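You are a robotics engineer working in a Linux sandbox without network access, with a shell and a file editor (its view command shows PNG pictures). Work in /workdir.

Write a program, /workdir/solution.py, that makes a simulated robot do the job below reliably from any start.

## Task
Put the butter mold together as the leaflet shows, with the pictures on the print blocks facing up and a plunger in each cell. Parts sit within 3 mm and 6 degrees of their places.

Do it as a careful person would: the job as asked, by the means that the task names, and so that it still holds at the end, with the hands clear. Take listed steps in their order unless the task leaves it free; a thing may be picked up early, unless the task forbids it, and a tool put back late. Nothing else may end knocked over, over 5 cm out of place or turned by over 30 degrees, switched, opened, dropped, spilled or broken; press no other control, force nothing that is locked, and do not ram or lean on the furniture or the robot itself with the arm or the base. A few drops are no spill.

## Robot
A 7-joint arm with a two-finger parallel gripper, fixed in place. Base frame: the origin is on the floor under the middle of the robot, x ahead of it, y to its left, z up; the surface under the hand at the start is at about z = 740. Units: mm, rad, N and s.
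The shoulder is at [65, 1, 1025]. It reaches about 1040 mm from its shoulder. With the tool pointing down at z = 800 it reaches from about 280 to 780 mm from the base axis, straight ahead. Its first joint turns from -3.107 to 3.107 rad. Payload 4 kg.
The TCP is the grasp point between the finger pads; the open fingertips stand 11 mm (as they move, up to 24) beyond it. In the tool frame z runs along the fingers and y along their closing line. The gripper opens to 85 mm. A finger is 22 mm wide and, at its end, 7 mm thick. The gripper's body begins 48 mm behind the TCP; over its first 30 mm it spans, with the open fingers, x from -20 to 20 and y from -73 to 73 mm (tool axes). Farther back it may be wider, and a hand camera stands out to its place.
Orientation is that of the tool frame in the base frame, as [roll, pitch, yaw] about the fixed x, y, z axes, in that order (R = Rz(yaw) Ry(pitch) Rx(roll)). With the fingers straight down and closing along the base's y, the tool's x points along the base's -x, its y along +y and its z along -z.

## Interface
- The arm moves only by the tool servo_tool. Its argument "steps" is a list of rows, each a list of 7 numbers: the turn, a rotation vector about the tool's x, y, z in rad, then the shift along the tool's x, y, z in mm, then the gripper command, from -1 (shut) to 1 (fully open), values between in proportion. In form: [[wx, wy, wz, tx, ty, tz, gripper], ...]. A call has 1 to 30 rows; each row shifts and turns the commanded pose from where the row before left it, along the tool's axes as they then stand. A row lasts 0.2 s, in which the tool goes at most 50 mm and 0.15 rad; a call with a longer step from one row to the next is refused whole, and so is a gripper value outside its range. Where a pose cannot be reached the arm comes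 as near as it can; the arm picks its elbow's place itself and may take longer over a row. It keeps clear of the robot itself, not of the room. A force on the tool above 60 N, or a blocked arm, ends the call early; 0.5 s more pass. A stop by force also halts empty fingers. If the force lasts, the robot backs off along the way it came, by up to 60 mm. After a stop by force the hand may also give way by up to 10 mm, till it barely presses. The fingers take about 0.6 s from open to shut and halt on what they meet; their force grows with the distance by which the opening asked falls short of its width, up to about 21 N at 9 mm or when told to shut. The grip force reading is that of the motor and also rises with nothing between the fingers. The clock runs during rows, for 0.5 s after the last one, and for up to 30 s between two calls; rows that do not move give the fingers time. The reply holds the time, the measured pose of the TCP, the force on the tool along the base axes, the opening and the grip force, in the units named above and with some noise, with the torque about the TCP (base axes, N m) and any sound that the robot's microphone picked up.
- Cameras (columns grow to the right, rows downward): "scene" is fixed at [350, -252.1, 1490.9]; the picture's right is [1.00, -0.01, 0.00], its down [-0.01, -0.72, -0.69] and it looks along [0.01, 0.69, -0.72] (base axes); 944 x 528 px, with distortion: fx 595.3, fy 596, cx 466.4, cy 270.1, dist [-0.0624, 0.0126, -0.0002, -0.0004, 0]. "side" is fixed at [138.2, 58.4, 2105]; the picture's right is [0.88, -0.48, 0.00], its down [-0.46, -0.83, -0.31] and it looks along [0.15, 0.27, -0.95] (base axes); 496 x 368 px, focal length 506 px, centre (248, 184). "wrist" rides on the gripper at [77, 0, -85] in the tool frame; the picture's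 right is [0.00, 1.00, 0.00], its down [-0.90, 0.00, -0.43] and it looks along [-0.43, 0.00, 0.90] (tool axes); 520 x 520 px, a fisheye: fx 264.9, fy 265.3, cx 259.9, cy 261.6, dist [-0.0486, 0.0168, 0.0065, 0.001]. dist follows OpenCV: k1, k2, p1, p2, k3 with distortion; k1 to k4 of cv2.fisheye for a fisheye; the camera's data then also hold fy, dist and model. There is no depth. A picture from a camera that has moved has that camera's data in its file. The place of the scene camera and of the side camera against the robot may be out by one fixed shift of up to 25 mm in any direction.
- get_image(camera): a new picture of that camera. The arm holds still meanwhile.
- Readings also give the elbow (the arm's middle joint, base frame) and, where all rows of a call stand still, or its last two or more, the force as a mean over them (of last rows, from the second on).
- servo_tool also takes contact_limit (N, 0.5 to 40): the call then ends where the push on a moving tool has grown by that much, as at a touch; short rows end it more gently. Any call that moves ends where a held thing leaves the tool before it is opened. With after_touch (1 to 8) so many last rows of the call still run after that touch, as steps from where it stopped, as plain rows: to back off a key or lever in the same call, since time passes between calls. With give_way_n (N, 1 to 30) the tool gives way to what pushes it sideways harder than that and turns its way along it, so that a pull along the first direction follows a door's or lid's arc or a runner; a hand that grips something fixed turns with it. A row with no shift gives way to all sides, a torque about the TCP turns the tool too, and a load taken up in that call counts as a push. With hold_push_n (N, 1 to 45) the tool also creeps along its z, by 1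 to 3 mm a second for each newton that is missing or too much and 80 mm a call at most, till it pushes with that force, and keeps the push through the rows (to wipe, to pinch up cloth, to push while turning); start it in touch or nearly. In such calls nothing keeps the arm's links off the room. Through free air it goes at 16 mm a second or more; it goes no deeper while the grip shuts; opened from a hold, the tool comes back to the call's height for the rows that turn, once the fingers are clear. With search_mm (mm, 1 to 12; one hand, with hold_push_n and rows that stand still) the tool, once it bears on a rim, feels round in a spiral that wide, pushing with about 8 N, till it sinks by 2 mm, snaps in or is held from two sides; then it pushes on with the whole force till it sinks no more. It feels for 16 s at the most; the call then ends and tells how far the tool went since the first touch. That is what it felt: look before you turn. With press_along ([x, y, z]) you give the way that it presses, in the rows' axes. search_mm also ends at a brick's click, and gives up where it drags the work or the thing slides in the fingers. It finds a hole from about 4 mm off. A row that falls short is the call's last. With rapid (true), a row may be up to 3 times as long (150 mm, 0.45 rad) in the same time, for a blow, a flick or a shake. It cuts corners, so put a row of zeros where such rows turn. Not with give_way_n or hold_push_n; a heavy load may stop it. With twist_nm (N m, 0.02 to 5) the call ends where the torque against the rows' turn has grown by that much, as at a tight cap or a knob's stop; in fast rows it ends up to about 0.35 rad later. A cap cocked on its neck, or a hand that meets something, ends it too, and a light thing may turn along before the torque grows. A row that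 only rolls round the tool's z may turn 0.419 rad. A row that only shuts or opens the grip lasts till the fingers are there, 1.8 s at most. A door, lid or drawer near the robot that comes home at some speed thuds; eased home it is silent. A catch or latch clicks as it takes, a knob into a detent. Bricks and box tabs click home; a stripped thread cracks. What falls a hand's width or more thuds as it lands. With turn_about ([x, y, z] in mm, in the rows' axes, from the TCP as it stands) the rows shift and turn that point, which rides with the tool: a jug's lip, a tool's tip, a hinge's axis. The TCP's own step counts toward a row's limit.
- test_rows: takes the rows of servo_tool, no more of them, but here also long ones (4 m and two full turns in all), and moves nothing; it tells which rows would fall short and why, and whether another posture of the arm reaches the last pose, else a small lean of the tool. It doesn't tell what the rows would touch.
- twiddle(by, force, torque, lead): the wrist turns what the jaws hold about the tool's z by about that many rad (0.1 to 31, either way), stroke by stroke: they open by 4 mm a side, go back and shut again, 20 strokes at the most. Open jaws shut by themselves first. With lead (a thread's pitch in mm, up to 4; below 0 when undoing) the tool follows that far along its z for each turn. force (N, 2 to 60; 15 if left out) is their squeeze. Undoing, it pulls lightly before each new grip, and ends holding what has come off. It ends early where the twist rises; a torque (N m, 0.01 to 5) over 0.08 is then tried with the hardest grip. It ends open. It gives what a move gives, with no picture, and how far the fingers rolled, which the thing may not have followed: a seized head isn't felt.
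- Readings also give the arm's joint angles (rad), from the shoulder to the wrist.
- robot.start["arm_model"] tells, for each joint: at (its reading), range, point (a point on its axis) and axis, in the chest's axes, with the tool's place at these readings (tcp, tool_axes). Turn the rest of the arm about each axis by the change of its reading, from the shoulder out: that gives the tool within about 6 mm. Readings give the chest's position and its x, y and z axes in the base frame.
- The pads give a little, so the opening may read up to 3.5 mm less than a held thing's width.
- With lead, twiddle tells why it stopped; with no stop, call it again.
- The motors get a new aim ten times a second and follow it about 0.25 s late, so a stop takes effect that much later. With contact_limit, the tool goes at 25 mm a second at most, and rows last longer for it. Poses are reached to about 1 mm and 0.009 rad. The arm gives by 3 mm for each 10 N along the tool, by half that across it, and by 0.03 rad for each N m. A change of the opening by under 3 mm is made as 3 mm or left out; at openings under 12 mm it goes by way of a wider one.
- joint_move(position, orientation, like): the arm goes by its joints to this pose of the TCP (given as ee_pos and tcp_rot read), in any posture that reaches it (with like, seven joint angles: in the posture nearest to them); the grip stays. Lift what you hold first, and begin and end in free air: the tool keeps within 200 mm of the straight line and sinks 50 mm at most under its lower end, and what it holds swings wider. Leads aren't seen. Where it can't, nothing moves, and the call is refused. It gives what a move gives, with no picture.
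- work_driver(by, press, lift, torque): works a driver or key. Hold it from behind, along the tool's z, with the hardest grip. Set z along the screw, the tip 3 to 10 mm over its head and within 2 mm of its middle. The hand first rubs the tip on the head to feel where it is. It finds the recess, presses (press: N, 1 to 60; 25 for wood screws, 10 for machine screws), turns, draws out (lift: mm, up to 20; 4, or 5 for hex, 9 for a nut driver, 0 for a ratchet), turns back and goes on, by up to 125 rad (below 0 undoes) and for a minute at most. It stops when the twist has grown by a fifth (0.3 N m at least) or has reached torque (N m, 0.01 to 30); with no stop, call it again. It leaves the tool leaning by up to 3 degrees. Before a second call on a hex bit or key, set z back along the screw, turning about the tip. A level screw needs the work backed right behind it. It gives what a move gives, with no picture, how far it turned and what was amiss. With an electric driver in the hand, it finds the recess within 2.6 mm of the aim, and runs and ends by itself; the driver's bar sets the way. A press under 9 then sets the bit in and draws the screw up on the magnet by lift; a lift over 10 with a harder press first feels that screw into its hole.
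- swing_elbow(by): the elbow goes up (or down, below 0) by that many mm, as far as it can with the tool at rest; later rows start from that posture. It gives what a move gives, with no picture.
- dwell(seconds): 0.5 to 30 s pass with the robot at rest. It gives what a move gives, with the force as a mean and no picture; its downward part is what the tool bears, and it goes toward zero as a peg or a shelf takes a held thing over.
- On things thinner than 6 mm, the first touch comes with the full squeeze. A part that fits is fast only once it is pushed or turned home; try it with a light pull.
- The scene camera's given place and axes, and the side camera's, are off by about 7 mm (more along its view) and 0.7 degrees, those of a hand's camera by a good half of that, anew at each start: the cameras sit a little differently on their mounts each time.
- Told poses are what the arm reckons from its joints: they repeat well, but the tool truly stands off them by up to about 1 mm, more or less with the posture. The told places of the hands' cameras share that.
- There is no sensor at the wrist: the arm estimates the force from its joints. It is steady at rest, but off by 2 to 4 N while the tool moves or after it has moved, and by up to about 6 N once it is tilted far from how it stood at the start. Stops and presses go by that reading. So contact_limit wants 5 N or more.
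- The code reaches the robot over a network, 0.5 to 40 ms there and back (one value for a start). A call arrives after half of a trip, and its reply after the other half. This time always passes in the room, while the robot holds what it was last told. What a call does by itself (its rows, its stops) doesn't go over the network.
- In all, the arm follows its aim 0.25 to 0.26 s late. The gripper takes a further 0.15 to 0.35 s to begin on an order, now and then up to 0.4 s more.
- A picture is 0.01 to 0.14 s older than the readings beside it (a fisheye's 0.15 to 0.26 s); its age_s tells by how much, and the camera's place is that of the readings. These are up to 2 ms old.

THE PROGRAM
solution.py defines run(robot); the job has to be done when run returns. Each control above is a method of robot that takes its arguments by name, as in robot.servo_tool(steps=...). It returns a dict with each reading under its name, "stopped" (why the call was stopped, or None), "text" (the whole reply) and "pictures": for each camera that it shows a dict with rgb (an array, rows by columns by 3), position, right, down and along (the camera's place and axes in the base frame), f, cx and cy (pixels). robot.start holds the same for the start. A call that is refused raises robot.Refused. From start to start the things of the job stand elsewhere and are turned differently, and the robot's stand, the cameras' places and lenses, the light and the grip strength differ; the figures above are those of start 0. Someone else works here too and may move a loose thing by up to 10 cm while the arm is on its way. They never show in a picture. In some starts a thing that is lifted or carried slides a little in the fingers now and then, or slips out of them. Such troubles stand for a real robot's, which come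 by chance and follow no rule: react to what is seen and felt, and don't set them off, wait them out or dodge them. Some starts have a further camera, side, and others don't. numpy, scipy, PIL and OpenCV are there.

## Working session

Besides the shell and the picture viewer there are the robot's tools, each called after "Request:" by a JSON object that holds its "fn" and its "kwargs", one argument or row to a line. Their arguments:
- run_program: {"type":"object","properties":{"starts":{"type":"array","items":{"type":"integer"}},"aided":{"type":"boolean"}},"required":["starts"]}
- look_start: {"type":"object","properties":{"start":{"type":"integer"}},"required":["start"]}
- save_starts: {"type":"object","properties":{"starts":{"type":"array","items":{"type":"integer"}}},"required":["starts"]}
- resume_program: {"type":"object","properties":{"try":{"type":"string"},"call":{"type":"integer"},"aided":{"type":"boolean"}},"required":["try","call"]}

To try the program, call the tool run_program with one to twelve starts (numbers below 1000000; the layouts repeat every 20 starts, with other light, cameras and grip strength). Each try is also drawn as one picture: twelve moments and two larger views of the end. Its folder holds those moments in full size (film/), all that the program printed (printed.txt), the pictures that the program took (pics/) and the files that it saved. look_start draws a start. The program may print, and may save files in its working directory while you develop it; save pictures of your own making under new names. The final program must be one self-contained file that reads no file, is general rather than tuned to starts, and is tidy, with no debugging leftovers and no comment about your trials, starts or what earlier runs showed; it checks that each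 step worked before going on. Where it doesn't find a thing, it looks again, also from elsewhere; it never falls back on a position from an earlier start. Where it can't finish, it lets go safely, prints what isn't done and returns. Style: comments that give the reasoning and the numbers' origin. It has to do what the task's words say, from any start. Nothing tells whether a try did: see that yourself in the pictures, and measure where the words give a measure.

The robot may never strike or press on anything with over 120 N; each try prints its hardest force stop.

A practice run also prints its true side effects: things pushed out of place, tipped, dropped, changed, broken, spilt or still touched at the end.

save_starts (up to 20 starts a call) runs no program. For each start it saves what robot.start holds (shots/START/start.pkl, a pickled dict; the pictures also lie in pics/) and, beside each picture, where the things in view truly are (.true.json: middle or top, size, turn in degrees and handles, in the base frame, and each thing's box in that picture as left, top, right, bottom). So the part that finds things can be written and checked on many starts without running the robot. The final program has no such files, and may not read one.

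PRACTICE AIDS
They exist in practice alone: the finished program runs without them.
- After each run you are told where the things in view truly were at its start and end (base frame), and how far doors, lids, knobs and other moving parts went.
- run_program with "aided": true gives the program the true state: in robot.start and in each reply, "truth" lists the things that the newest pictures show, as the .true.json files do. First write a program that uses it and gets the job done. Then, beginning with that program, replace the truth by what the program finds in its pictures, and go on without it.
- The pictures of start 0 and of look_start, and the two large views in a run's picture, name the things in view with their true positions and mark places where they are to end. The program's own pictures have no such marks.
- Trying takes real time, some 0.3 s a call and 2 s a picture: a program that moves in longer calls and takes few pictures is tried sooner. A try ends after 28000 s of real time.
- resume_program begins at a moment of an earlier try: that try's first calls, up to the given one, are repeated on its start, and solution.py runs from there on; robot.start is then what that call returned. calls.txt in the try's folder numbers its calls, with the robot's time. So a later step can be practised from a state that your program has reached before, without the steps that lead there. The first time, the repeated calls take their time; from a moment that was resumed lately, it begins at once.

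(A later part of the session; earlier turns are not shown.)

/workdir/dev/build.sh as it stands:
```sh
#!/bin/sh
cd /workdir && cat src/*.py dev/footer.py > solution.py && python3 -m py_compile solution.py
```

```bash
cd /workdir; sed -n 260,500p src/60_job.py; cat dev/footer.py
```

```text
        roll = 0.13 * self.grip.on_peg
        best = None
        # Each guess: how far the part has sunk, the ranges round that, the doubt then, and the edge points it must gain.
        for sunk, ranges, doubt, needed in (
                (0, (0, 0, 0, 0, 0), (0.3, 0.3, 0.3, 0.004, 0.004), 0),
                (5, (0, 0, 5, 0, 0), (0.3, 0.3, 1.5, 0.004, 0.004), 2),
                (17, (0, 0, 7, 0, 0), (0.3, 0.3, 1.5, 0.004, 0.004), 6),
                (2, (4, 0, 7, 0, 0.2 if knocked else 0.08), (1.5, 0.3, 1.5, 0.004, 0.03), 2 if knocked else 4)):
            T = snap(shape, shifted(before, -sunk * UP), [view], others, ranges + (roll,), pivot)
            T, agreed = fit(shape, T, [view], others, doubt + (0.004 + roll / 5,), pivot=pivot)
            if best is None or advantage(shape, T, best, view, others) > needed:
                best = T
        print("   in hand", parts_of(inverse(before @ pivot) @ best @ pivot) * MR, round(agreement(shape, best, [view], others), 2), "width", self.arm.width)  #DBG
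        self.in_hand = inverse(view.tool) @ best

    def lower(self, T, start, end=-3.5):
        """Lowers the held part from start to end over T, or till it bears on something. Returns how far over T it is then."""
        goal = T @ inverse(self.in_hand)
        self.move(shifted(goal, start * UP))
        stop = self.arm.press(shifted(goal, end * UP), 8)
        self.check_hold()
        print("   after " if stop or end < 0 else "   passed", parts_of(inverse(T) @ self.arm.pose @ self.in_hand) * MR, (stop or "")[:14], np.array(self.arm.reply["force"]))  #DBG
        return (self.arm.pose - goal)[2, 3]

    # ---- putting down

    def insert(self, goal):
        arm, bench, kind = self.arm, self.bench, self.held.kind
        # The arm lands within half a millimetre, which is all the play there is. So a part that
        # catches is lifted, measured again and tried a little along or across the mold.
        for attempt, nudge in enumerate(NUDGES):
            seat = bench.seat_pose(kind, goal.seat) @ goal.turned
            view = self.hover(seat, kind.entry + HOVER, attempt > 0 or not self.held.level)
            if not bench.align([view], [Thing(kind.shape, view.tool @ self.in_hand)]):
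                raise Hitch("the mold has moved", bench.base.T[:3, 3])
            seat = bench.seat_pose(kind, goal.seat) @ goal.turned
            height = self.enter(shifted(seat, bench.base.T[:3, :2] @ nudge), attempt)
            if height < 0.6 * kind.snag:
                if height < -1.5:
                    # No touch yet: the part sits higher in the fingers than it seemed.
                    arm.press(shifted(arm.aim, -6 * UP), 6)
                self.let_go(seat).seat = goal.seat
                return
        bench.doubt_seats()
        raise Hitch("a %s does not go in" % kind.name, seat[:3, 3])

    def enter(self, seat, attempt):
        """Works the held part down into a seat. Returns how far over it the part ends."""
        kind = self.held.kind
        if kind is BOARDS:
            # Nothing holds the blocks across the mold yet, so a board comes down further out and then lines them up.
            height = self.lower(stepped(seat, (0, -4, 0, 0, 0, 0)), kind.entry + 3, 14)
            return height if height > 16 else self.hook_in(seat, (145.9, 0, 0), 10, 0.035, attempt)
        if kind is CLAMPS:
            height = self.lower(seat, kind.entry + 3, 12)
            return height if height > 14 else self.hook_in(seat, (7, 0, 22.5), 6.1, 0.25, attempt)
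        height = self.lower(seat, kind.entry + 3)
        if height > 0.6 * kind.snag and kind is not PLUNGERS:
            # A block is held low enough to slide any way on the rim it rests on; a divider would swivel but for the
            # way across the pads. Friction and the arm's give swallow the first millimetre.
            ways = [(np.cos(a), np.sin(a) * (kind is BLOCKS)) for a in ALL_ROUND[::2]]
            self.arm.rub([size * self.bench.base.T[:3, :2] @ way for size in (1.2, 2.4) for way in ways] + [np.zeros(3)] * 6, 8)
            self.check_hold()
            height = (self.arm.pose @ self.in_hand - seat)[2, 3]
            print("   rubbed", parts_of(inverse(seat) @ self.arm.pose @ self.in_hand) * MR, (self.arm.reply["stopped"] or "")[:60], np.array(self.arm.reply["force"]))  #DBG
            if 2 < height < kind.entry - 5:
                height = self.lower(seat, height + 1)
        return height

    def hook_in(self, seat, edge, rim, tilt, attempt):
        """Dips one edge of the held part into its slot, moves it up to the slot's wall, levels the part and lowers it.

        The slots for boards and clamps have no lead-in, but their walls line a tilted part up.
        edge is a point on the part's lower edge, and rim the slot's depth. Returns how far over the seat the part ends.
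        """
        def pose(side, along, height, angle):
            pivot = frame(np.multiply(edge, (side, 1, 1)))
            return stepped(seat @ pivot, (along * side, 0, height, 0, angle * side, 0)) @ inverse(pivot) @ inverse(self.in_hand)

        # Halfway down its tilt the one edge is in the slot and the other still clears the rim.
        dip = rim - edge[0] * tilt
        ways = []
        for side in BOTH:
            way = [pose(side, *step) for step in ((-2, rim + 4, tilt), (-2, dip, tilt), (1.7, dip, tilt), (1.7, rim - 3, 0))]
            room = min(clearance(T, self.arm.width, self.bench.obstacles()) for T in way)
            if room > 0.5 and all(self.arm.reaches(T, easy=True) for T in way):
                ways.append((-room, side, way))
        if not ways:
            return self.lower(seat, rim + 3)
        _, side, way = sorted(ways)[attempt % len(ways)]
        self.move(way[0], speed=0.5)
        if self.arm.press(way[1], 8):
            print("   dip stopped")  #DBG
            return rim
        self.move(*way[2:], speed=0.5)
        print("   hook", side, np.array(self.arm.reply["force"]), [round(w[0], 1) for w in ways])  #DBG
        height = self.lower(stepped(seat, (0.8 * side, 0, 0, 0, 0, 0)), rim - 3.5)
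        # Friction at the wall can halt a part that is in the slot, so that one is pressed once more in the middle.
        return self.lower(seat, height + 1) if 1 < height < rim - 2 else height

    def set_down(self, goal):
        """Puts the held part on a free spot and looks how it stands there."""
        self.hover(goal.T, HOVER, True)
        if self.lower(goal.T, HOVER - 2) < -2:
            self.arm.press(shifted(self.arm.aim, -5 * UP), 6)
        self.search(self.let_go(goal.T).middle)

    def put_aside(self):
        """Frees the hand of a part that did not get to its goal."""
        part = Part(self.held.kind, self.arm.aim @ self.in_hand)
        for rest in itertools.chain(*part.kind.rests):
            goals = [goal for goal in free_spots(self.arm, self.bench, part, rest)
                     if strain(self.arm, goal.T @ self.grip.tool) is not None and (goal.T @ self.grip.tool)[2, 2] < -0.25]
            for goal in sorted(goals, key=lambda goal: goal.cost + strain(self.arm, goal.T @ self.grip.tool)):
                if tightness(self.arm, self.grip, goal.T, RELEASE_ROOM, HOVER, self.bench.obstacles()) is not None:
                    return self.set_down(goal)
        raise Unfinished("there is no place to set a %s down" % part.kind.name)

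    def drag(self, part, tool, shift):
        """Slides a part that no grip reaches by pressing on it with the shut fingertips."""
        arm = self.arm
        self.straighten()
        arm.set_opening(0)
        self.travel(shifted(tool, 25 * UP))
        was = part.T
        if not self.refit(part, [self.look()]):
            raise Hitch("a %s is not where it was" % part.kind.name, part.middle)
        tool = shifted(tool, (part.T - was)[:3, 3])
        if arm.press(shifted(tool, -10 * UP), 6):
            arm.rub([u * shift for u in np.r_[0, 0, np.linspace(0, 1, 26), 1, 1]], 6)
        arm.move(shifted(arm.aim, 35 * UP), speed=0.5)
        part.T = shifted(part.T, shift)
        self.search(part.middle)

    # ---- the steps

    def advance(self, kind):
        """Seats one part of this kind, or else does something that brings one nearer to that."""
        arm, bench = self.arm, self.bench
        loose = [part for part in bench.loose(kind) if bench.lift_needed(part)] or bench.loose(kind)
        # A fallen part may lean on others or lie in their way, so it goes first.
        fallen = [part for part in loose if tilt_of(part.T) > 0.1 or part.T[2, 3] > bench.table + 10]
        for group in (fallen, [part for part in loose if part not in fallen]):
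            plan = plan_seating(arm, bench, group) or first(plan_step(arm, bench, part) for part in group)
            if plan:
                return self.transfer(*plan)
            for part in group:
                plan = plan_drag(arm, bench, part)
                if plan:
                    print(kind.name, "drag", plan[1], "call", len(REC.log))  #DBG
                    return self.drag(part, *plan)
        in_the_way = [part for part in bench.parts if part.seat is None and (
            part.gap(bench.base) < 5 or any(part.gap(other, 60) < 60 for other in loose if other is not part))]
        plan = first(plan_relay(arm, bench, part, range(len(part.kind.rests)), lambda stage: True) for part in in_the_way)
        if plan is None:
            raise Unfinished("no %s can be taken" % kind.name)
        return self.transfer(*plan)

    def transfer(self, part, grip, goal):
        print(part.kind.name, "to", goal.seat, "lean", round(np.arccos(min(1, -(part.T @ grip.tool)[2, 2])), 2), "t", self.arm.reply["time"], "call", len(REC.log), "width", grip.width, "cost", round(grip.cost, 2), "end lean", round(np.arccos(min(1, -(goal.T @ grip.tool)[2, 2])), 2))  #DBG
        # The attempt counts as failed unless it gets to its end.
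        self.bench.failures.append(part.T @ grip.tool)
        self.take(part, grip)
        if goal.seat is None:
            self.set_down(goal)
        else:
            self.insert(goal)
        self.bench.failures.pop()

    def back_off(self):
        """Gets clear of whatever the hand is among: a full hand upwards, an empty one the way it points."""
        way = UP if self.held else -self.arm.aim[:3, 2]
        self.arm.move(shifted(self.arm.aim, 30 * way), speed=0.5)
        self.check_hold()

    def assemble(self):
        """Does the leaflet's steps in their order, and goes on to the next only when one has been seen to be done."""
        bench = self.bench
        hitch = None
        # The 17 parts and the five inspections take 22 rounds if nothing goes wrong.
        for _ in range(70):
            try:
                if hitch:
                    self.back_off()
                    if self.held:
                        self.put_aside()
                    self.search(hitch.where)
                    hitch = None
                kind = next((kind for kind in STEPS if bench.free_seats(kind)), None)
                if bench.unchecked() and bench.unchecked() is not kind:
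                    self.inspect()
                elif kind is None:
                    return
                elif bench.loose(kind):
                    self.advance(kind)
                else:
                    self.search(bench.base.T[:3, 3])
                    if bench.free_seats(kind) and not bench.loose(kind):
                        raise Unfinished("a %s was not found" % kind.name)
            except Hitch as new:
                print("Hitch:", new)
                print("   at", new.where, "call", len(REC.log))  #DBG
                hitch = new
        raise Unfinished("too many steps went wrong")

    def give_up(self):
        """Sets what the hand holds down on whatever is under it, and gets the fingers clear."""
        arm = self.arm
        if self.held:
            arm.press(shifted(arm.aim, (self.bench.table - arm.aim[2, 3]) * UP), 6)
            arm.set_opening(arm.width + RELEASE_ROOM)
            self.held = None
        self.back_off()


MR = np.array([1, 1, 1, 1000, 1000, 1000])  #DBG


def run(robot):
    job = Job(robot)
    try:
        job.find_bench()
        job.find_all_parts()
        job.assemble()
    except (Unfinished, Hitch, robot.Refused) as reason:
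        job.give_up()
        left = ["%d of the %ss" % (len(job.bench.free_seats(kind)), kind.name) for kind in STEPS if job.bench.free_seats(kind)]
        print("Not done: %s. Not in place: %s." % (reason, ", ".join(left) or "none that is known, but the last look failed"))
    job.withdraw()


# ======== development only: record every call; for rehearsing the recovery, let chosen parts fall
import pickle as _pk, time as _tm, traceback as _tb, random as _rnd
_run = run
INJECT = {}
#INJECT#
class _Rec:
    def __init__(s, r):
        s._r = r; s.start = r.start; s.Refused = r.Refused; s.log = [("start", {}, s._pack(r.start))]
        s.drop = False; s.width = 85; s.rnd = _rnd.Random(int(1000 * sum(r.start["joint angles"]) + sum(r.start["ee_pos"])) + INJECT.get("seed", 0))
    def _pack(s, o):
        o = dict(o)
        if o.get("pictures"):
            o["pictures"] = {c: {**p, "rgb": cv2.imencode(".png", p["rgb"])[1]} for c, p in o["pictures"].items()}
        return o
    def __getattr__(s, n):
        f = getattr(s._r, n)
        def g(**k):
            if n == "servo_tool" and s.drop and len(k["steps"]) > 8:
                s.drop = False; rows = [list(r) for r in k["steps"]]
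                cut = s.rnd.randint(*INJECT.get("rows", (2, 14))); cut = min(cut, len(rows) - 5); rows = rows[:cut + 4]
                for r in rows[cut:]: r[6] = min(1, (s.width + 9) / 42.5 - 1)
                f(steps=rows); o = dict(f(steps=[[0, 0, 0, 0, 0, 0, -1]])); o["stopped"] = "the held thing left the tool"
                print("INJECT at row", cut)
            else: o = f(**k)
            s.width = o.get("gripper_width", s.width)
            s.log.append((n, k, s._pack(o))); return o
        return g
_take = Job.take
def _take2(job, part, grip):
    if part.kind.name == INJECT.get("until"): raise SystemExit
    _take(job, part, grip)
    name = part.kind.name
    if INJECT.get(name, 0) > 0 and part.level and REC.rnd.random() < INJECT.get("p", 1):
        INJECT[name] -= 1; REC.drop = True
Job.take = _take2
def _state(job):
    b = job.bench
    return dict(call=len(REC.log) - 1, mount=job.mount, table=b.table, colour=b.colour, base=b.base.T.copy(), leaflet=b.leaflet.T, trays=[(t.T, 2 * t.shape.half - 2) for t in b.trays],
      holders=[(h.shape is BOARD_HOLDER, h.T) for h in b.holders], parts=[(p.kind.name, p.T.copy(), p.seat) for p in b.parts], not_bare=b.not_bare.data)
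CASES = []; STATES = []
def _saver(name):
    f = getattr(Job, name)
    def g(job, *a):
        if not job.held:
            c = _state(job); c.update(time=job.arm.reply["time"], aim=job.arm.aim, grip=job.arm.grip, what=name, arg=a[0] if name == "search" else None, checked=[p.checked for p in job.bench.parts], failures=list(job.bench.failures), start={k: REC.start[k] for k in ("arm_model", "chest position")})
            STATES.append(c)
        return f(job, *a)
    setattr(Job, name, g)
for _n in ("advance", "inspect", "search"): _saver(_n)
def _resume(rec):
    import glob
    c = [dict(c, run=f.split("/")[-2][:3]) for f in sorted(glob.glob("/workdir/runs/*/states.pkl")) for c in _pk.load(open(f, "rb")) if abs(c["time"] - rec.start["time"]) < 25 and np.linalg.norm(c["aim"][:3, 3] - rec.start["ee_pos"]) < 3]
    c = min(c, key=lambda c: np.linalg.norm(c["aim"][:3, 3] - rec.start["ee_pos"]) + 9 * (c["run"] != INJECT.get("run", c["run"]))); print("resume", c["run"], c["call"], c["what"])
    rec.start = {**c["start"], **rec.start}; job = Job(rec); b = job.bench; job.mount = c["mount"]; job.arm.aim = c["aim"]; job.arm.grip = c["grip"]
    b.table = c["table"]; b.colour = c["colour"]; b.base = Thing(BASE, c["base"]); b.leaflet = Thing(SHEET, c["leaflet"]); b.failures = c["failures"]
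    b.trays = [Thing(tray_shape(*z), T) for T, z in c["trays"]]; b.holders = [Thing(BOARD_HOLDER if k else DIVIDER_HOLDER, T) for k, T in c["holders"]]; b.not_bare = cKDTree(c["not_bare"])
    for (n, T, seat), ch in zip(c["parts"], c["checked"]):
        p = Part({k.name: k for k in STEPS}[n], T); p.seat = seat; p.checked = ch; b.parts.append(p)
    job.find_bench = lambda: None
    job.find_all_parts = lambda: job.search(c["arg"]) if c["what"] == "search" else None
    globals()["Job"] = lambda robot: job

_explore = Job.explore
def _explore2(job, views, centre):
    c = _state(job); c["centre"] = centre; c["views"] = [v.call for v in views]; CASES.append(c)
    _explore(job, views, centre); c["after"] = [(p.kind.name, p.T.copy(), p.seat) for p in job.bench.parts]
Job.explore = _explore2
_look = Job.look
def _look2(job):
    v = _look(job); v.call = len(REC.log) - 1; return v
Job.look = _look2
REC = None
def run(robot):
    global REC
    REC = _Rec(robot); t = _tm.time(); c = _tm.process_time()
    np.set_printoptions(precision=1, suppress=True, linewidth=200, legacy="1.25")
    import contextlib
    try:
        with open("dbg.txt", "w") as f, contextlib.redirect_stdout(f):
            if "arm_model" not in robot.start or robot.start["time"] > 1: _resume(REC)
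            try: _run(REC)
            except SystemExit: pass
    finally:
        print("".join(l for l in open("dbg.txt") if not l.startswith(" ") and " call " not in l and not l.startswith(("base", "missing")))[-400:])
        _pk.dump(REC.log, open("log.pkl", "wb")); _pk.dump(CASES, open("cases.pkl", "wb")); _pk.dump(STATES, open("states.pkl", "wb"))
        open("time.txt", "w").write("%.0f s real, %.0f s cpu\n" % (_tm.time() - t, _tm.process_time() - c))
```

```bash
cd /workdir; sh dev/build.sh; grep -n "INJECT.update" solution.py; cat dev/brief.py; cat dev/t_board.py; cat dev/ed.py; cat dev/lib.py
```

```text
import sys,glob,re
# one line per part: slides, attempts, events
for d in sorted(glob.glob(f'/workdir/runs/{sys.argv[1]}*')):
    print('==',d.split('/')[-1],open(d+'/time.txt').read().strip()); cur=None; out=['']
    for l in open(d+'/dbg.txt'):
        m=re.match(r'(\w+) to (\w+).*lean (\S+).*call (\d+)',l)
        if m: out.append(f'{m[1][:3]}{m[2][0]}@{m[4]}'+(f'L{m[3]}' if float(m[3])>0.01 else '')); continue
        v=[float(x) for x in re.findall(r'-?\d+\.\d*',l)]
        if 'in hand' in l and (abs(v[2])>1.5 or abs(v[4])>15 or abs(v[0])>1): out[-1]+=f' slid({v[0]},{v[2]},{v[4]:.0f})'
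        if l.startswith('   after') and v[2]>2: out[-1]+=f' stop{v[2]:.0f}'
        if 'rubbed' in l: out[-1]+=f'>{v[2]:.0f}'
        if l.startswith(('Hitch','Not','   forget','   fallen','   move stop','   unseat','INJECT')) or ' drag ' in l or (l.startswith('   check') and 'None' in l): out[-1]+=' ['+re.sub(' +',' ',l.strip())[:90]+']'
    print(' | '.join(out)[:2500])
"""From which on-end poses does a board get to a seat?"""
exec(open('/workdir/dev/lib.py').read())
import time
for s in map(int,sys.argv[1:]):
    b,arm=full(s); arm.aim=Job.high_pose(type('x',(),{'arm':arm,'bench':b}),arm.bearing(b.base.T[:3,3]))
    for i,p in enumerate(b.loose(BLOCKS)): p.seat=i; p.T=b.base.T@BLOCKS.seats[i]
    part=b.loose(BOARDS)[0]; t=time.time(); n=[0]*5; ex=None
    for rest in BOARDS.rests[1]:
        for g in free_spots(arm,b,part,rest):
            was=part.T; part.T=g.T; n[0]+=1
            ok=[a for a in BOARDS.approaches if a.width<20 and (g.T@a.tool)[2,2]<-0.25 and arm.reaches(g.T@a.tool) and any((x.T@a.tool)[2,2]<-0.25 and arm.reaches(x.T@a.tool) for x in seat_goals(b,part))]
            n[1]+=bool(ok)
            if ok:
                w=next(transfers(arm,b,part,ok,seat_goals(b,part)),None); n[2]+=bool(w)
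                if w and has_routes(arm,b,*w[1:]): n[3]+=1; ex=(round(w[0],2),g.T[:3,3].round(),arm.joints(g.T@w[2].tool))
            part.T=was
    print(s,'mold vs radial %.0f'%np.degrees(wrap(yaw_of(b.base.T)-arm.bearing(b.base.T[:3,3]),np.pi)),n,ex,round(time.time()-t),flush=True)
def sub(f,a,b,n=1):
    s=open(f).read(); assert s.count(a)>=1,(f,a); assert n==0 or s.count(a)==1,('many',f,a); open(f,'w').write(s.replace(a,b))
def between(f,a,b,new):
    s=open(f).read(); i=s.index(a); j=s.index(b,i+1) if b else len(s); open(f,'w').write(s[:i]+new+s[j:])
import glob,pickle,sys,os
_src=''.join(open(f).read() for f in sorted(glob.glob('/workdir/src/*.py')))
exec(compile(_src,'/workdir/v/all.py','exec'))
open('/workdir/v/all.py','w').write(_src)
np.set_printoptions(precision=2,suppress=True,linewidth=200,legacy="1.25")
def load(run):
    """list of (call index, picture, last readings)"""
    L=pickle.load(open(f'/workdir/runs/{run}/log.pkl','rb')); out=[]; last=None
    for i,(n,k,o) in enumerate(L):
        if 'ee_pos' in o: last=o
        if o.get('pictures') and 'wrist' in o['pictures']:
            p=dict(o['pictures']['wrist']); p['rgb']=cv2.imdecode(p['rgb'],1); out.append((i,p,last))
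    return out
def toolT(r): return frame(r['ee_pos'],Rotation.from_euler('xyz',r['tcp_rot']).as_matrix())
def camT(p):
    U,_,V=np.linalg.svd(np.array([p['right'],p['down'],p['along']],float).T); return frame(p['position'],U@V)
import json
def truth(s):
    T={}
    for f in glob.glob(f'/workdir/shots/{s%20}/pics/*.true.json'):
        for t in json.load(open(f))['things']: T[(t['name'],tuple(t['centre']))]=t
    return [(t['name'].split()[-1],flat(t['centre'][0],t['centre'][1],t['foot_top_z'][0],np.radians(t['yaw']))) for t in T.values()]
def draw(view,items,others=(),k=3,crop=None):
    im=cv2.resize(view.rgb[:,:,::-1],None,fx=k,fy=k,interpolation=cv2.INTER_CUBIC); P=[]
    for i,(sh,T) in enumerate(items):
        e=Edges(sh,T,view,list(others)+[x for j,x in enumerate(items) if j!=i],3)
        for p,c in zip(e.pixels,e.crowded):
            cv2.circle(im,tuple(np.rint(((p+.5)*k-.5)*16).astype(int)),16,(255,255,0) if c else (255,0,255),-1,cv2.LINE_AA,4); P.append(p)
    if crop and P:
        c=(np.min(P,0)+np.max(P,0))/2*k; im=cv2.getRectSubPix(im,(crop,crop),tuple(np.rint(c)))
    return im
def sheet(ims,n,name='/workdir/v/t.png'):
    ims=list(ims)
    while len(ims)%n: ims.append(ims[0]*0)
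    cv2.imwrite(name,np.vstack([np.hstack(ims[i:i+n]) for i in range(0,len(ims),n)]))
S={s.name:s for s in (BASE,BOARD,DIVIDER,BLOCK,CLAMP,PLUNGER)}
def survey(s):
    return [os.path.basename(d) for d in glob.glob(f'/workdir/runs/00[67]_start{s}')][0]
def calibrated(s):
    T,mount,tab,L=pickle.load(open(f'/workdir/v/cal{s%2}.pkl','rb'))[s]
    return [View(p,toolT(r)@mount,toolT(r),r['gripper_width']) for i,p,r in load(survey(s))],T,tab,L
def bench_of(s):
    d=pickle.load(open(f'/workdir/v/bench{s%2}.pkl','rb'))[s]; K={k.name:k for k in STEPS}
    b=Bench(d['table']); b.base=Thing(BASE,d['base']); b.leaflet=Thing(SHEET,d['leaflet'])
    b.trays=[Thing(tray_shape(*z),T) for T,z in d['trays']]; b.parts=[Part(K[n],T) for n,T in d['parts']]
    return b
class FakeRobot:
    def __init__(s,k): s.start=pickle.load(open(f'/workdir/shots/{k}/start.pkl','rb'))
def draw(view,items,others=(),k=3,crop=None):
    im=cv2.resize(view.rgb[:,:,::-1],None,fx=k,fy=k,interpolation=cv2.INTER_CUBIC); P=[]
    for i,(sh,T) in enumerate(items):
        e=Edges(sh,T,view,list(others)+[Thing(*x) for j,x in enumerate(items) if j!=i],3)
        for p,c in zip(e.pixels,e.crowded):
            cv2.circle(im,tuple(np.rint(((p+.5)*k-.5)*16).astype(int)),16,(255,255,0) if c else (255,0,255),-1,cv2.LINE_AA,4); P.append(p)
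    if crop and P:
        c=(np.min(P,0)+np.max(P,0))/2*k; im=cv2.getRectSubPix(im,(crop,crop),tuple(np.rint(c)))
    return im
def views_of(run,mount):
    return {i:View(p,toolT(r)@mount,toolT(r),r['gripper_width']) for i,p,r in load(run)}
KINDS={k.name:k for k in STEPS}
def cases_of(run): return pickle.load(open(f'/workdir/v/cases_{run}.pkl','rb'))
def bench_from(c):
    b=Bench(c['table']); b.colour=c['colour']; b.base=Thing(BASE,c['base']); b.leaflet=Thing(SHEET,c['leaflet'])
    b.trays=[Thing(tray_shape(*z),T) for T,z in c['trays']]
    for n,T,seat in c['parts']:
        p=Part(KINDS[n],T); p.seat=seat; b.parts.append(p)
    return b
RUNS011=['011_start%d'%s for s in (0,1,3,4,6,8,9,10)]
MR=np.array([1,1,1,1000,1000,1000])
def full(s):
    V,T,tab,L=calibrated(s); b=bench_of(s); c=b.base.T[:3,3]; b.learn_colour(V[:3],c); b.find_bare_table(V[:3],c); b.note_holders()
    arm=Arm(FakeRobot(s)); return b,arm
def cases_of(run): return pickle.load(open(f'/workdir/runs/{run}/cases.pkl','rb'))
def bench_from(c):
    b=Bench(c['table']); b.colour=c['colour']; b.base=Thing(BASE,c['base']); b.leaflet=Thing(SHEET,c['leaflet'])
    b.trays=[Thing(tray_shape(*z),T) for T,z in c['trays']]; b.holders=[Thing(BOARD_HOLDER if k else DIVIDER_HOLDER,T) for k,T in c['holders']]; b.not_bare=cKDTree(c['not_bare'])
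    for n,T,seat in c['parts']:
        p=Part(KINDS[n],T); p.seat=seat; b.parts.append(p)
    return b
RUNS015=['015_start%d'%s for s in (20,21,23,24,28,29)]
```

Request:
{"fn": "run_program", "kwargs": {
  "starts": [100,101,102,103,104,105]
}}

```text
start 100: the program ran to its end; ended at 860 s after 448 calls; force stops 0; side effects: none; picture: runs/037_start100/film.png
truly, at the start (base frame, mm): marble mold base middle [281.0, 454.0, 752.0], turned 1.0 degrees; print block middle [360.0, 209.0, 754.0], turned -42.0 degrees; print block middle [408.0, 261.0, 754.0], turned -42.0 degrees; print block middle [455.0, 312.0, 754.0], turned -42.0 degrees; print block middle [674.0, 396.0, 750.0], turned 118.0 degrees; grooved side board middle [-9.0, 739.0, 775.0], turned 45.0 degrees; grooved side board middle [33.0, 697.0, 775.0], turned 45.0 degrees; mold divider middle [13.0, 562.0, 777.0], turned 45.0 degrees; mold divider middle [52.0, 601.0, 777.0], turned 45.0 degrees; mold divider middle [90.0, 640.0, 777.0], turned 45.0 degrees; mold divider middle [129.0, 680.0, 777.0], turned 45.0 degrees; mold divider middle [168.0, 719.0, 777.0], turned 45.0 degrees; mold clamp middle [655.0, 303.0, 767.0], turned -134.0 degrees; mold clamp middle [568.0, 228.0, 771.0], turned 164.0 degrees; butter plunger middle [418.0, 156.0, 780.0], turned -42.0 degrees; butter plunger middle [471.0, 235.0, 780.0], turned -155.0 degrees
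truly, at the end (base frame, mm): marble mold base middle [281.0, 454.0, 752.0], turned 1.0 degrees; print block middle [362.0, 456.0, 769.0], turned 2.0 degrees; print block middle [200.0, 452.0, 769.0], turned 1.0 degrees; print block middle [255.0, 453.0, 769.0], turned 2.0 degrees; print block middle [308.0, 455.0, 769.0], turned 92.0 degrees; grooved side board middle [280.0, 482.0, 785.0], turned -179.0 degrees; grooved side board middle [282.0, 426.0, 785.0], turned 1.0 degrees; mold divider middle [389.0, 457.0, 797.0], turned 2.0 degrees; mold divider middle [335.0, 455.0, 797.0], turned 2.0 degrees; mold divider middle [281.0, 454.0, 797.0], turned 2.0 degrees; mold divider middle [227.0, 452.0, 797.0], turned 2.0 degrees; mold divider middle [173.0, 451.0, 797.0], turned 2.0 degrees; mold clamp middle [150.0, 450.0, 815.0], turned 2.0 degrees; mold clamp middle [412.0, 457.0, 815.0], turned -178.0 degrees; butter plunger middle [254.0, 454.0, 815.0], turned 2.0 degrees; butter plunger middle [200.0, 452.0, 815.0], turned -88.0 degrees
Hitch: a block slipped out

start 101: the program ran to its end; ended at 780 s after 416 calls; force stops 0; side effects: none; picture: runs/037_start101/film.png
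truly, at the start (base frame, mm): marble mold base middle [437.0, 477.0, 752.0], turned -51.0 degrees; print block middle [479.0, 175.0, 754.0], turned -45.0 degrees; print block middle [529.0, 225.0, 754.0], turned -45.0 degrees; print block middle [578.0, 274.0, 754.0], turned -45.0 degrees; print block middle [710.0, 370.0, 750.0], turned 68.0 degrees; grooved side board middle [99.0, 715.0, 775.0], turned 41.0 degrees; grooved side board middle [138.0, 670.0, 775.0], turned 41.0 degrees; mold divider middle [107.0, 537.0, 777.0], turned 41.0 degrees; mold divider middle [149.0, 573.0, 777.0], turned 41.0 degrees; mold divider middle [191.0, 609.0, 777.0], turned 41.0 degrees; mold divider middle [232.0, 645.0, 777.0], turned 41.0 degrees; mold divider middle [274.0, 681.0, 777.0], turned 41.0 degrees; mold clamp middle [585.0, 103.0, 771.0], turned 132.0 degrees; mold clamp middle [706.0, 189.0, 771.0], turned -45.0 degrees; butter plunger middle [535.0, 120.0, 780.0], turned -45.0 degrees; butter plunger middle [584.0, 170.0, 780.0], turned -45.0 degrees
truly, at the end (base frame, mm): marble mold base middle [437.0, 477.0, 752.0], turned -51.0 degrees; print block middle [387.0, 540.0, 769.0], turned -51.0 degrees; print block middle [454.0, 456.0, 769.0], turned -50.0 degrees; print block middle [489.0, 414.0, 769.0], turned -51.0 degrees; print block middle [420.0, 498.0, 769.0], turned 129.0 degrees; grooved side board middle [459.0, 495.0, 785.0], turned 129.0 degrees; grooved side board middle [415.0, 459.0, 785.0], turned -51.0 degrees; mold divider middle [505.0, 393.0, 797.0], turned -51.0 degrees; mold divider middle [471.0, 435.0, 797.0], turned -51.0 degrees; mold divider middle [437.0, 477.0, 797.0], turned -51.0 degrees; mold divider middle [403.0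, 519.0, 797.0], turned -51.0 degrees; mold divider middle [369.0, 561.0, 797.0], turned -51.0 degrees; mold clamp middle [355.0, 578.0, 815.0], turned 129.0 degrees; mold clamp middle [519.0, 375.0, 815.0], turned -51.0 degrees; butter plunger middle [387.0, 540.0, 815.0], turned 39.0 degrees; butter plunger middle [420.0, 497.0, 815.0], turned -51.0 degrees

start 102: the program ran to its end; ended at 800 s after 429 calls; force stops 0; side effects: none; picture: runs/037_start102/film.png
truly, at the start (base frame, mm): marble mold base middle [458.0, 417.0, 752.0], turned -48.0 degrees; print block middle [509.0, 137.0, 754.0], turned -47.0 degrees; print block middle [560.0, 185.0, 754.0], turned -47.0 degrees; print block middle [611.0, 233.0, 754.0], turned -47.0 degrees; print block middle [775.0, 309.0, 750.0], turned -100.0 degrees; grooved side board middle [136.0, 664.0, 775.0], turned 43.0 degrees; grooved side board middle [177.0, 620.0, 775.0], turned 43.0 degrees; mold divider middle [152.0, 487.0, 777.0], turned 43.0 degrees; mold divider middle [192.0, 524.0, 777.0], turned 43.0 degrees; mold divider middle [232.0, 562.0, 777.0], turned 43.0 degrees; mold divider middle [272.0, 600.0, 777.0], turned 43.0 degrees; mold divider middle [312.0, 638.0, 777.0], turned 43.0 degrees; mold clamp middle [679.0, 48.0, 769.0], turned 73.0 degrees; mold clamp middle [736.0, 144.0, 771.0], turned -47.0 degrees; butter plunger middle [547.0, 89.0, 780.0], turned 141.0 degrees; butter plunger middle [613.0, 128.0, 780.0], turned -47.0 degrees
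truly, at the end (base frame, mm): marble mold base middle [458.0, 417.0, 752.0], turned -48.0 degrees; print block middle [441.0, 438.0, 769.0], turned -48.0 degrees; print block middle [476.0, 397.0, 769.0], turned -48.0 degrees; print block middle [513.0, 356.0, 769.0], turned -48.0 degrees; print block middle [404.0, 478.0, 769.0], turned -138.0 degrees; grooved side board middle [438.0, 398.0, 785.0], turned -48.0 degrees; grooved side board middle [480.0, 436.0, 785.0], turned 132.0 degrees; mold divider middle [531.0, 337.0, 797.0], turned -48.0 degrees; mold divider middle [495.0, 377.0, 797.0], turned -48.0 degrees; mold divider middle [459.0, 418.0, 797.0], turned -48.0 degrees; mold divider middle [423.0, 458.0, 797.0], turned -48.0 degrees; mold divider middle [387.0, 498.0, 797.0], turned -48.0 degrees; mold clamp middle [371.0, 514.0, 815.0], turned 132.0 degrees; mold clamp middle [546.0, 319.0, 815.0], turned -48.0 degrees; butter plunger middle [405.0, 478.0, 815.0], turned -138.0 degrees; butter plunger middle [477.0, 398.0, 815.0], turned -48.0 degrees
Hitch: a plunger is not where it was

start 103: the program ran to its end; ended at 812 s after 446 calls; force stops 0; side effects: none; picture: runs/037_start103/film.png
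truly, at the start (base frame, mm): marble mold base middle [490.0, 313.0, 752.0], turned 23.0 degrees; print block middle [550.0, 105.0, 754.0], turned -45.0 degrees; print block middle [600.0, 154.0, 754.0], turned -45.0 degrees; print block middle [649.0, 204.0, 754.0], turned -45.0 degrees; print block middle [699.0, 253.0, 754.0], turned -45.0 degrees; grooved side board middle [180.0, 584.0, 775.0], turned 51.0 degrees; grooved side board middle [226.0, 546.0, 775.0], turned 51.0 degrees; mold divider middle [219.0, 410.0, 777.0], turned 51.0 degrees; mold divider middle [253.0, 453.0, 777.0], turned 51.0 degrees; mold divider middle [288.0, 496.0, 777.0], turned 51.0 degrees; mold divider middle [323.0, 538.0, 777.0], turned 51.0 degrees; mold divider middle [358.0, 581.0, 777.0], turned 51.0 degrees; mold clamp middle [684.0, 27.0, 771.0], turned -45.0 degrees; mold clamp middle [807.0, 150.0, 771.0], turned 175.0 degrees; butter plunger middle [601.0, 37.0, 780.0], turned -77.0 degrees; butter plunger middle [655.0, 99.0, 780.0], turned -45.0 degrees
truly, at the end (base frame, mm): marble mold base middle [490.0, 313.0, 752.0], turned 23.0 degrees; print block middle [415.0, 282.0, 769.0], turned 23.0 degrees; print block middle [466.0, 303.0, 769.0], turned -68.0 degrees; print block middle [515.0, 323.0, 769.0], turned -67.0 degrees; print block middle [565.0, 344.0, 769.0], turned -67.0 degrees; grooved side board middle [480.0, 339.0, 785.0], turned -158.0 degrees; grooved side board middle [501.0, 288.0, 785.0], turned 23.0 degrees; mold divider middle [440.0, 293.0, 797.0], turned 22.0 degrees; mold divider middle [390.0, 272.0, 797.0], turned 22.0 degrees; mold divider middle [490.0, 313.0, 797.0], turned 23.0 degrees; mold divider middle [540.0, 334.0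, 797.0], turned 22.0 degrees; mold divider middle [590.0, 355.0, 797.0], turned 23.0 degrees; mold clamp middle [370.0, 263.0, 815.0], turned 22.0 degrees; mold clamp middle [611.0, 364.0, 815.0], turned -158.0 degrees; butter plunger middle [565.0, 345.0, 815.0], turned -68.0 degrees; butter plunger middle [415.0, 282.0, 815.0], turned 23.0 degrees
Hitch: a clamp is not where it was
Hitch: a plunger is not where it was

start 104: the program ran to its end; ended at 768 s after 406 calls; force stops 0; side effects: none; picture: runs/037_start104/film.png
truly, at the start (base frame, mm): marble mold base middle [561.0, -32.0, 752.0], turned -90.0 degrees; print block middle [363.0, -265.0, 754.0], turned -90.0 degrees; print block middle [433.0, -265.0, 754.0], turned -90.0 degrees; print block middle [503.0, -265.0, 754.0], turned -90.0 degrees; print block middle [651.0, -264.0, 750.0], turned -154.0 degrees; grooved side board middle [466.0, 376.0, 775.0], turned 4.0 degrees; grooved side board middle [470.0, 316.0, 775.0], turned 4.0 degrees; mold divider middle [366.0, 229.0, 777.0], turned 4.0 degrees; mold divider middle [421.0, 233.0, 777.0], turned 4.0 degrees; mold divider middle [475.0, 236.0, 777.0], turned 4.0 degrees; mold divider middle [530.0, 240.0, 777.0], turned 4.0 degrees; mold divider middle [585.0, 243.0, 777.0], turned 4.0 degrees; mold clamp middle [369.0, -401.0, 771.0], turned 71.0 degrees; mold clamp middle [588.0, -449.0, 769.0], turned 82.0 degrees; butter plunger middle [363.0, -343.0, 780.0], turned -90.0 degrees; butter plunger middle [467.0, -430.0, 780.0], turned -27.0 degrees
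truly, at the end (base frame, mm): marble mold base middle [561.0, -32.0, 752.0], turned -90.0 degrees; print block middle [561.0, -5.0, 769.0], turned 1.0 degrees; print block middle [561.0, -59.0, 769.0], turned -90.0 degrees; print block middle [562.0, -114.0, 769.0], turned -89.0 degrees; print block middle [561.0, 49.0, 769.0], turned -90.0 degrees; grooved side board middle [533.0, -33.0, 785.0], turned -90.0 degrees; grooved side board middle [589.0, -32.0, 785.0], turned 90.0 degrees; mold divider middle [562.0, -140.0, 797.0], turned -89.0 degrees; mold divider middle [562.0, -86.0, 797.0], turned -89.0 degrees; mold divider middle [561.0, 76.0, 797.0], turned -89.0 degrees; mold divider middle [561.0, -32.0, 797.0], turned -89.0 degrees; mold divider middle [561.0, 22.0, 797.0], turned -89.0 degrees; mold clamp middle [561.0, -164.0, 815.0], turned 90.0 degrees; mold clamp middle [561.0, 98.0, 815.0], turned 90.0 degrees; butter plunger middle [561.0, 48.0, 815.0], turned 0.0 degrees; butter plunger middle [562.0, -113.0, 815.0], turned 1.0 degrees

start 105: the program ran to its end; ended at 854 s after 450 calls; force stops 0; side effects: none; picture: runs/037_start105/film.png
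truly, at the start (base frame, mm): marble mold base middle [523.0, -68.0, 752.0], turned 83.0 degrees; print block middle [363.0, -315.0, 754.0], turned -90.0 degrees; print block middle [433.0, -315.0, 754.0], turned -90.0 degrees; print block middle [503.0, -315.0, 754.0], turned -90.0 degrees; print block middle [756.0, -389.0, 750.0], turned 162.0 degrees; grooved side board middle [483.0, 337.0, 775.0], turned -3.0 degrees; grooved side board middle [479.0, 277.0, 775.0], turned -3.0 degrees; mold divider middle [365.0, 204.0, 777.0], turned -3.0 degrees; mold divider middle [420.0, 201.0, 777.0], turned -3.0 degrees; mold divider middle [474.0, 197.0, 777.0], turned -3.0 degrees; mold divider middle [529.0, 194.0, 777.0], turned -3.0 degrees; mold divider middle [584.0, 191.0, 777.0], turned -3.0 degrees; mold clamp middle [486.0, -496.0, 771.0], turned -89.0 degrees; mold clamp middle [533.0, -465.0, 771.0], turned -90.0 degrees; butter plunger middle [363.0, -393.0, 780.0], turned -90.0 degrees; butter plunger middle [433.0, -393.0, 780.0], turned -90.0 degrees
truly, at the end (base frame, mm): marble mold base middle [523.0, -68.0, 752.0], turned 83.0 degrees; print block middle [533.0, 13.0, 769.0], turned -7.0 degrees; print block middle [520.0, -94.0, 769.0], turned -97.0 degrees; print block middle [514.0, -148.0, 769.0], turned -97.0 degrees; print block middle [526.0, -41.0, 769.0], turned -97.0 degrees; grooved side board middle [495.0, -64.0, 785.0], turned -97.0 degrees; grooved side board middle [551.0, -71.0, 785.0], turned 83.0 degrees; mold divider middle [536.0, 40.0, 797.0], turned -97.0 degrees; mold divider middle [511.0, -175.0, 797.0], turned -97.0 degrees; mold divider middle [518.0, -121.0, 797.0], turned -97.0 degrees; mold divider middle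 [524.0, -67.0, 797.0], turned -96.0 degrees; mold divider middle [530.0, -14.0, 797.0], turned -97.0 degrees; mold clamp middle [539.0, 62.0, 815.0], turned -97.0 degrees; mold clamp middle [508.0, -197.0, 815.0], turned -97.0 degrees; butter plunger middle [532.0, 14.0, 815.0], turned -7.0 degrees; butter plunger middle [527.0, -41.0, 815.0], turned -6.0 degrees
```

```bash
cd /workdir; python3 dev/brief.py 037
```

```text
== 037_start100 541 s real, 122 s cpu
 | blo0@40 | blo1@58 [Hitch: a block slipped out] [forget plunger [471.3 235.3 743.5] 118 731] [fallen block [336.9 347.4 739.5] [ 0. -0. 1.] 0.9 True None] [fallen plunger [500.8 188.2 743.5] [-0. -0. 1.] 0.8 True None] | blo1@87 | blo3@106 | blo2@124L0.15 | boa0@150 | boa1@172L0.3 | div4@205 slid(0.1,-2.9,-0) | div3@222 stop52>52 | div2@248 | div1@265 | div0@282L0.15 | cla1@309 | cla0@333 | plu1@366 | plu3@384 | plu0@403 | plu2@421
== 037_start101 453 s real, 82 s cpu
 | blo0@40 | blo1@57 | blo3@75 | blo2@93L0.3 slid(0.1,-2.7,0) | boa1@120 | boa0@142L0.15 | div0@175 | div1@193 stop52>51 | div2@218 | div3@235 | div4@253L0.15 | cla0@279 | cla1@304 | plu0@338 | plu1@356 | plu3@373 | plu2@390
== 037_start102 484 s real, 97 s cpu
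 | blo0@40 | blo1@58 | blo2@75 | blo3@93L0.3 | boa1@121 | boa0@143 | div0@176 | div1@195 | div2@212 | div3@229 | div4@246 | cla1@272L0.03 | cla0@298 | plu0@331 | plu1@349 [Hitch: a plunger is not where it was] [forget plunger [613.9 128.4 742.9] 5 755] [fallen plunger [692.6 127.2 742.9] [-0. 0. 1.] 0.82 True None] | plu1@368 | plu3@385 | plu2@402
== 037_start103 490 s real, 105 s cpu
 | blo3@40 | blo2@57 | blo0@74 | blo1@91 | boa0@118 | boa1@141 | div0@175 | div2@192 | div3@209 | div4@228L0.02 | div1@246L0.02 | cla0@273 | cla1@296L0.3 [Hitch: a clamp is not where it was] | cla1@315L0.45 | plu3@347 [Hitch: a plunger is not where it was] [forget plunger [600.6 36.3 743.5] 84 764] [fallen plunger [630.6 37.6 743.5] [-0. 0. 1.] 0.84 True None] | plu3@367 | plu0@384 | plu1@402 | plu2@419L0.15
== 037_start104 451 s real, 87 s cpu
 | blo0@40 | blo1@57 | blo3@74 | blo2@91 | boa1@120 | boa0@143 | div0@176 stop3 | div1@194 | div2@211 | div3@228 | div4@245 | cla0@272 | cla1@294L0.15 | plu0@328 | plu1@346 | plu3@363 | plu2@380
== 037_start105 522 s real, 112 s cpu
 | blo0@40 | blo1@57 | blo3@74 slid(-0.0,-3.0,-1) | bloN@91L0.52 | blo2@127L0.16 | boa1@155 | boa0@178 slid(-0.1,-5.3,0) slid(-0.0,-7.0,0) | div0@219 | div1@236 | div2@253 | div3@270 slid(0.0,-6.2,-0) | div4@287L0.03 | cla0@313 | cla1@335 | plu0@369 | plu3@386 | plu1@404 | plu2@422
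```

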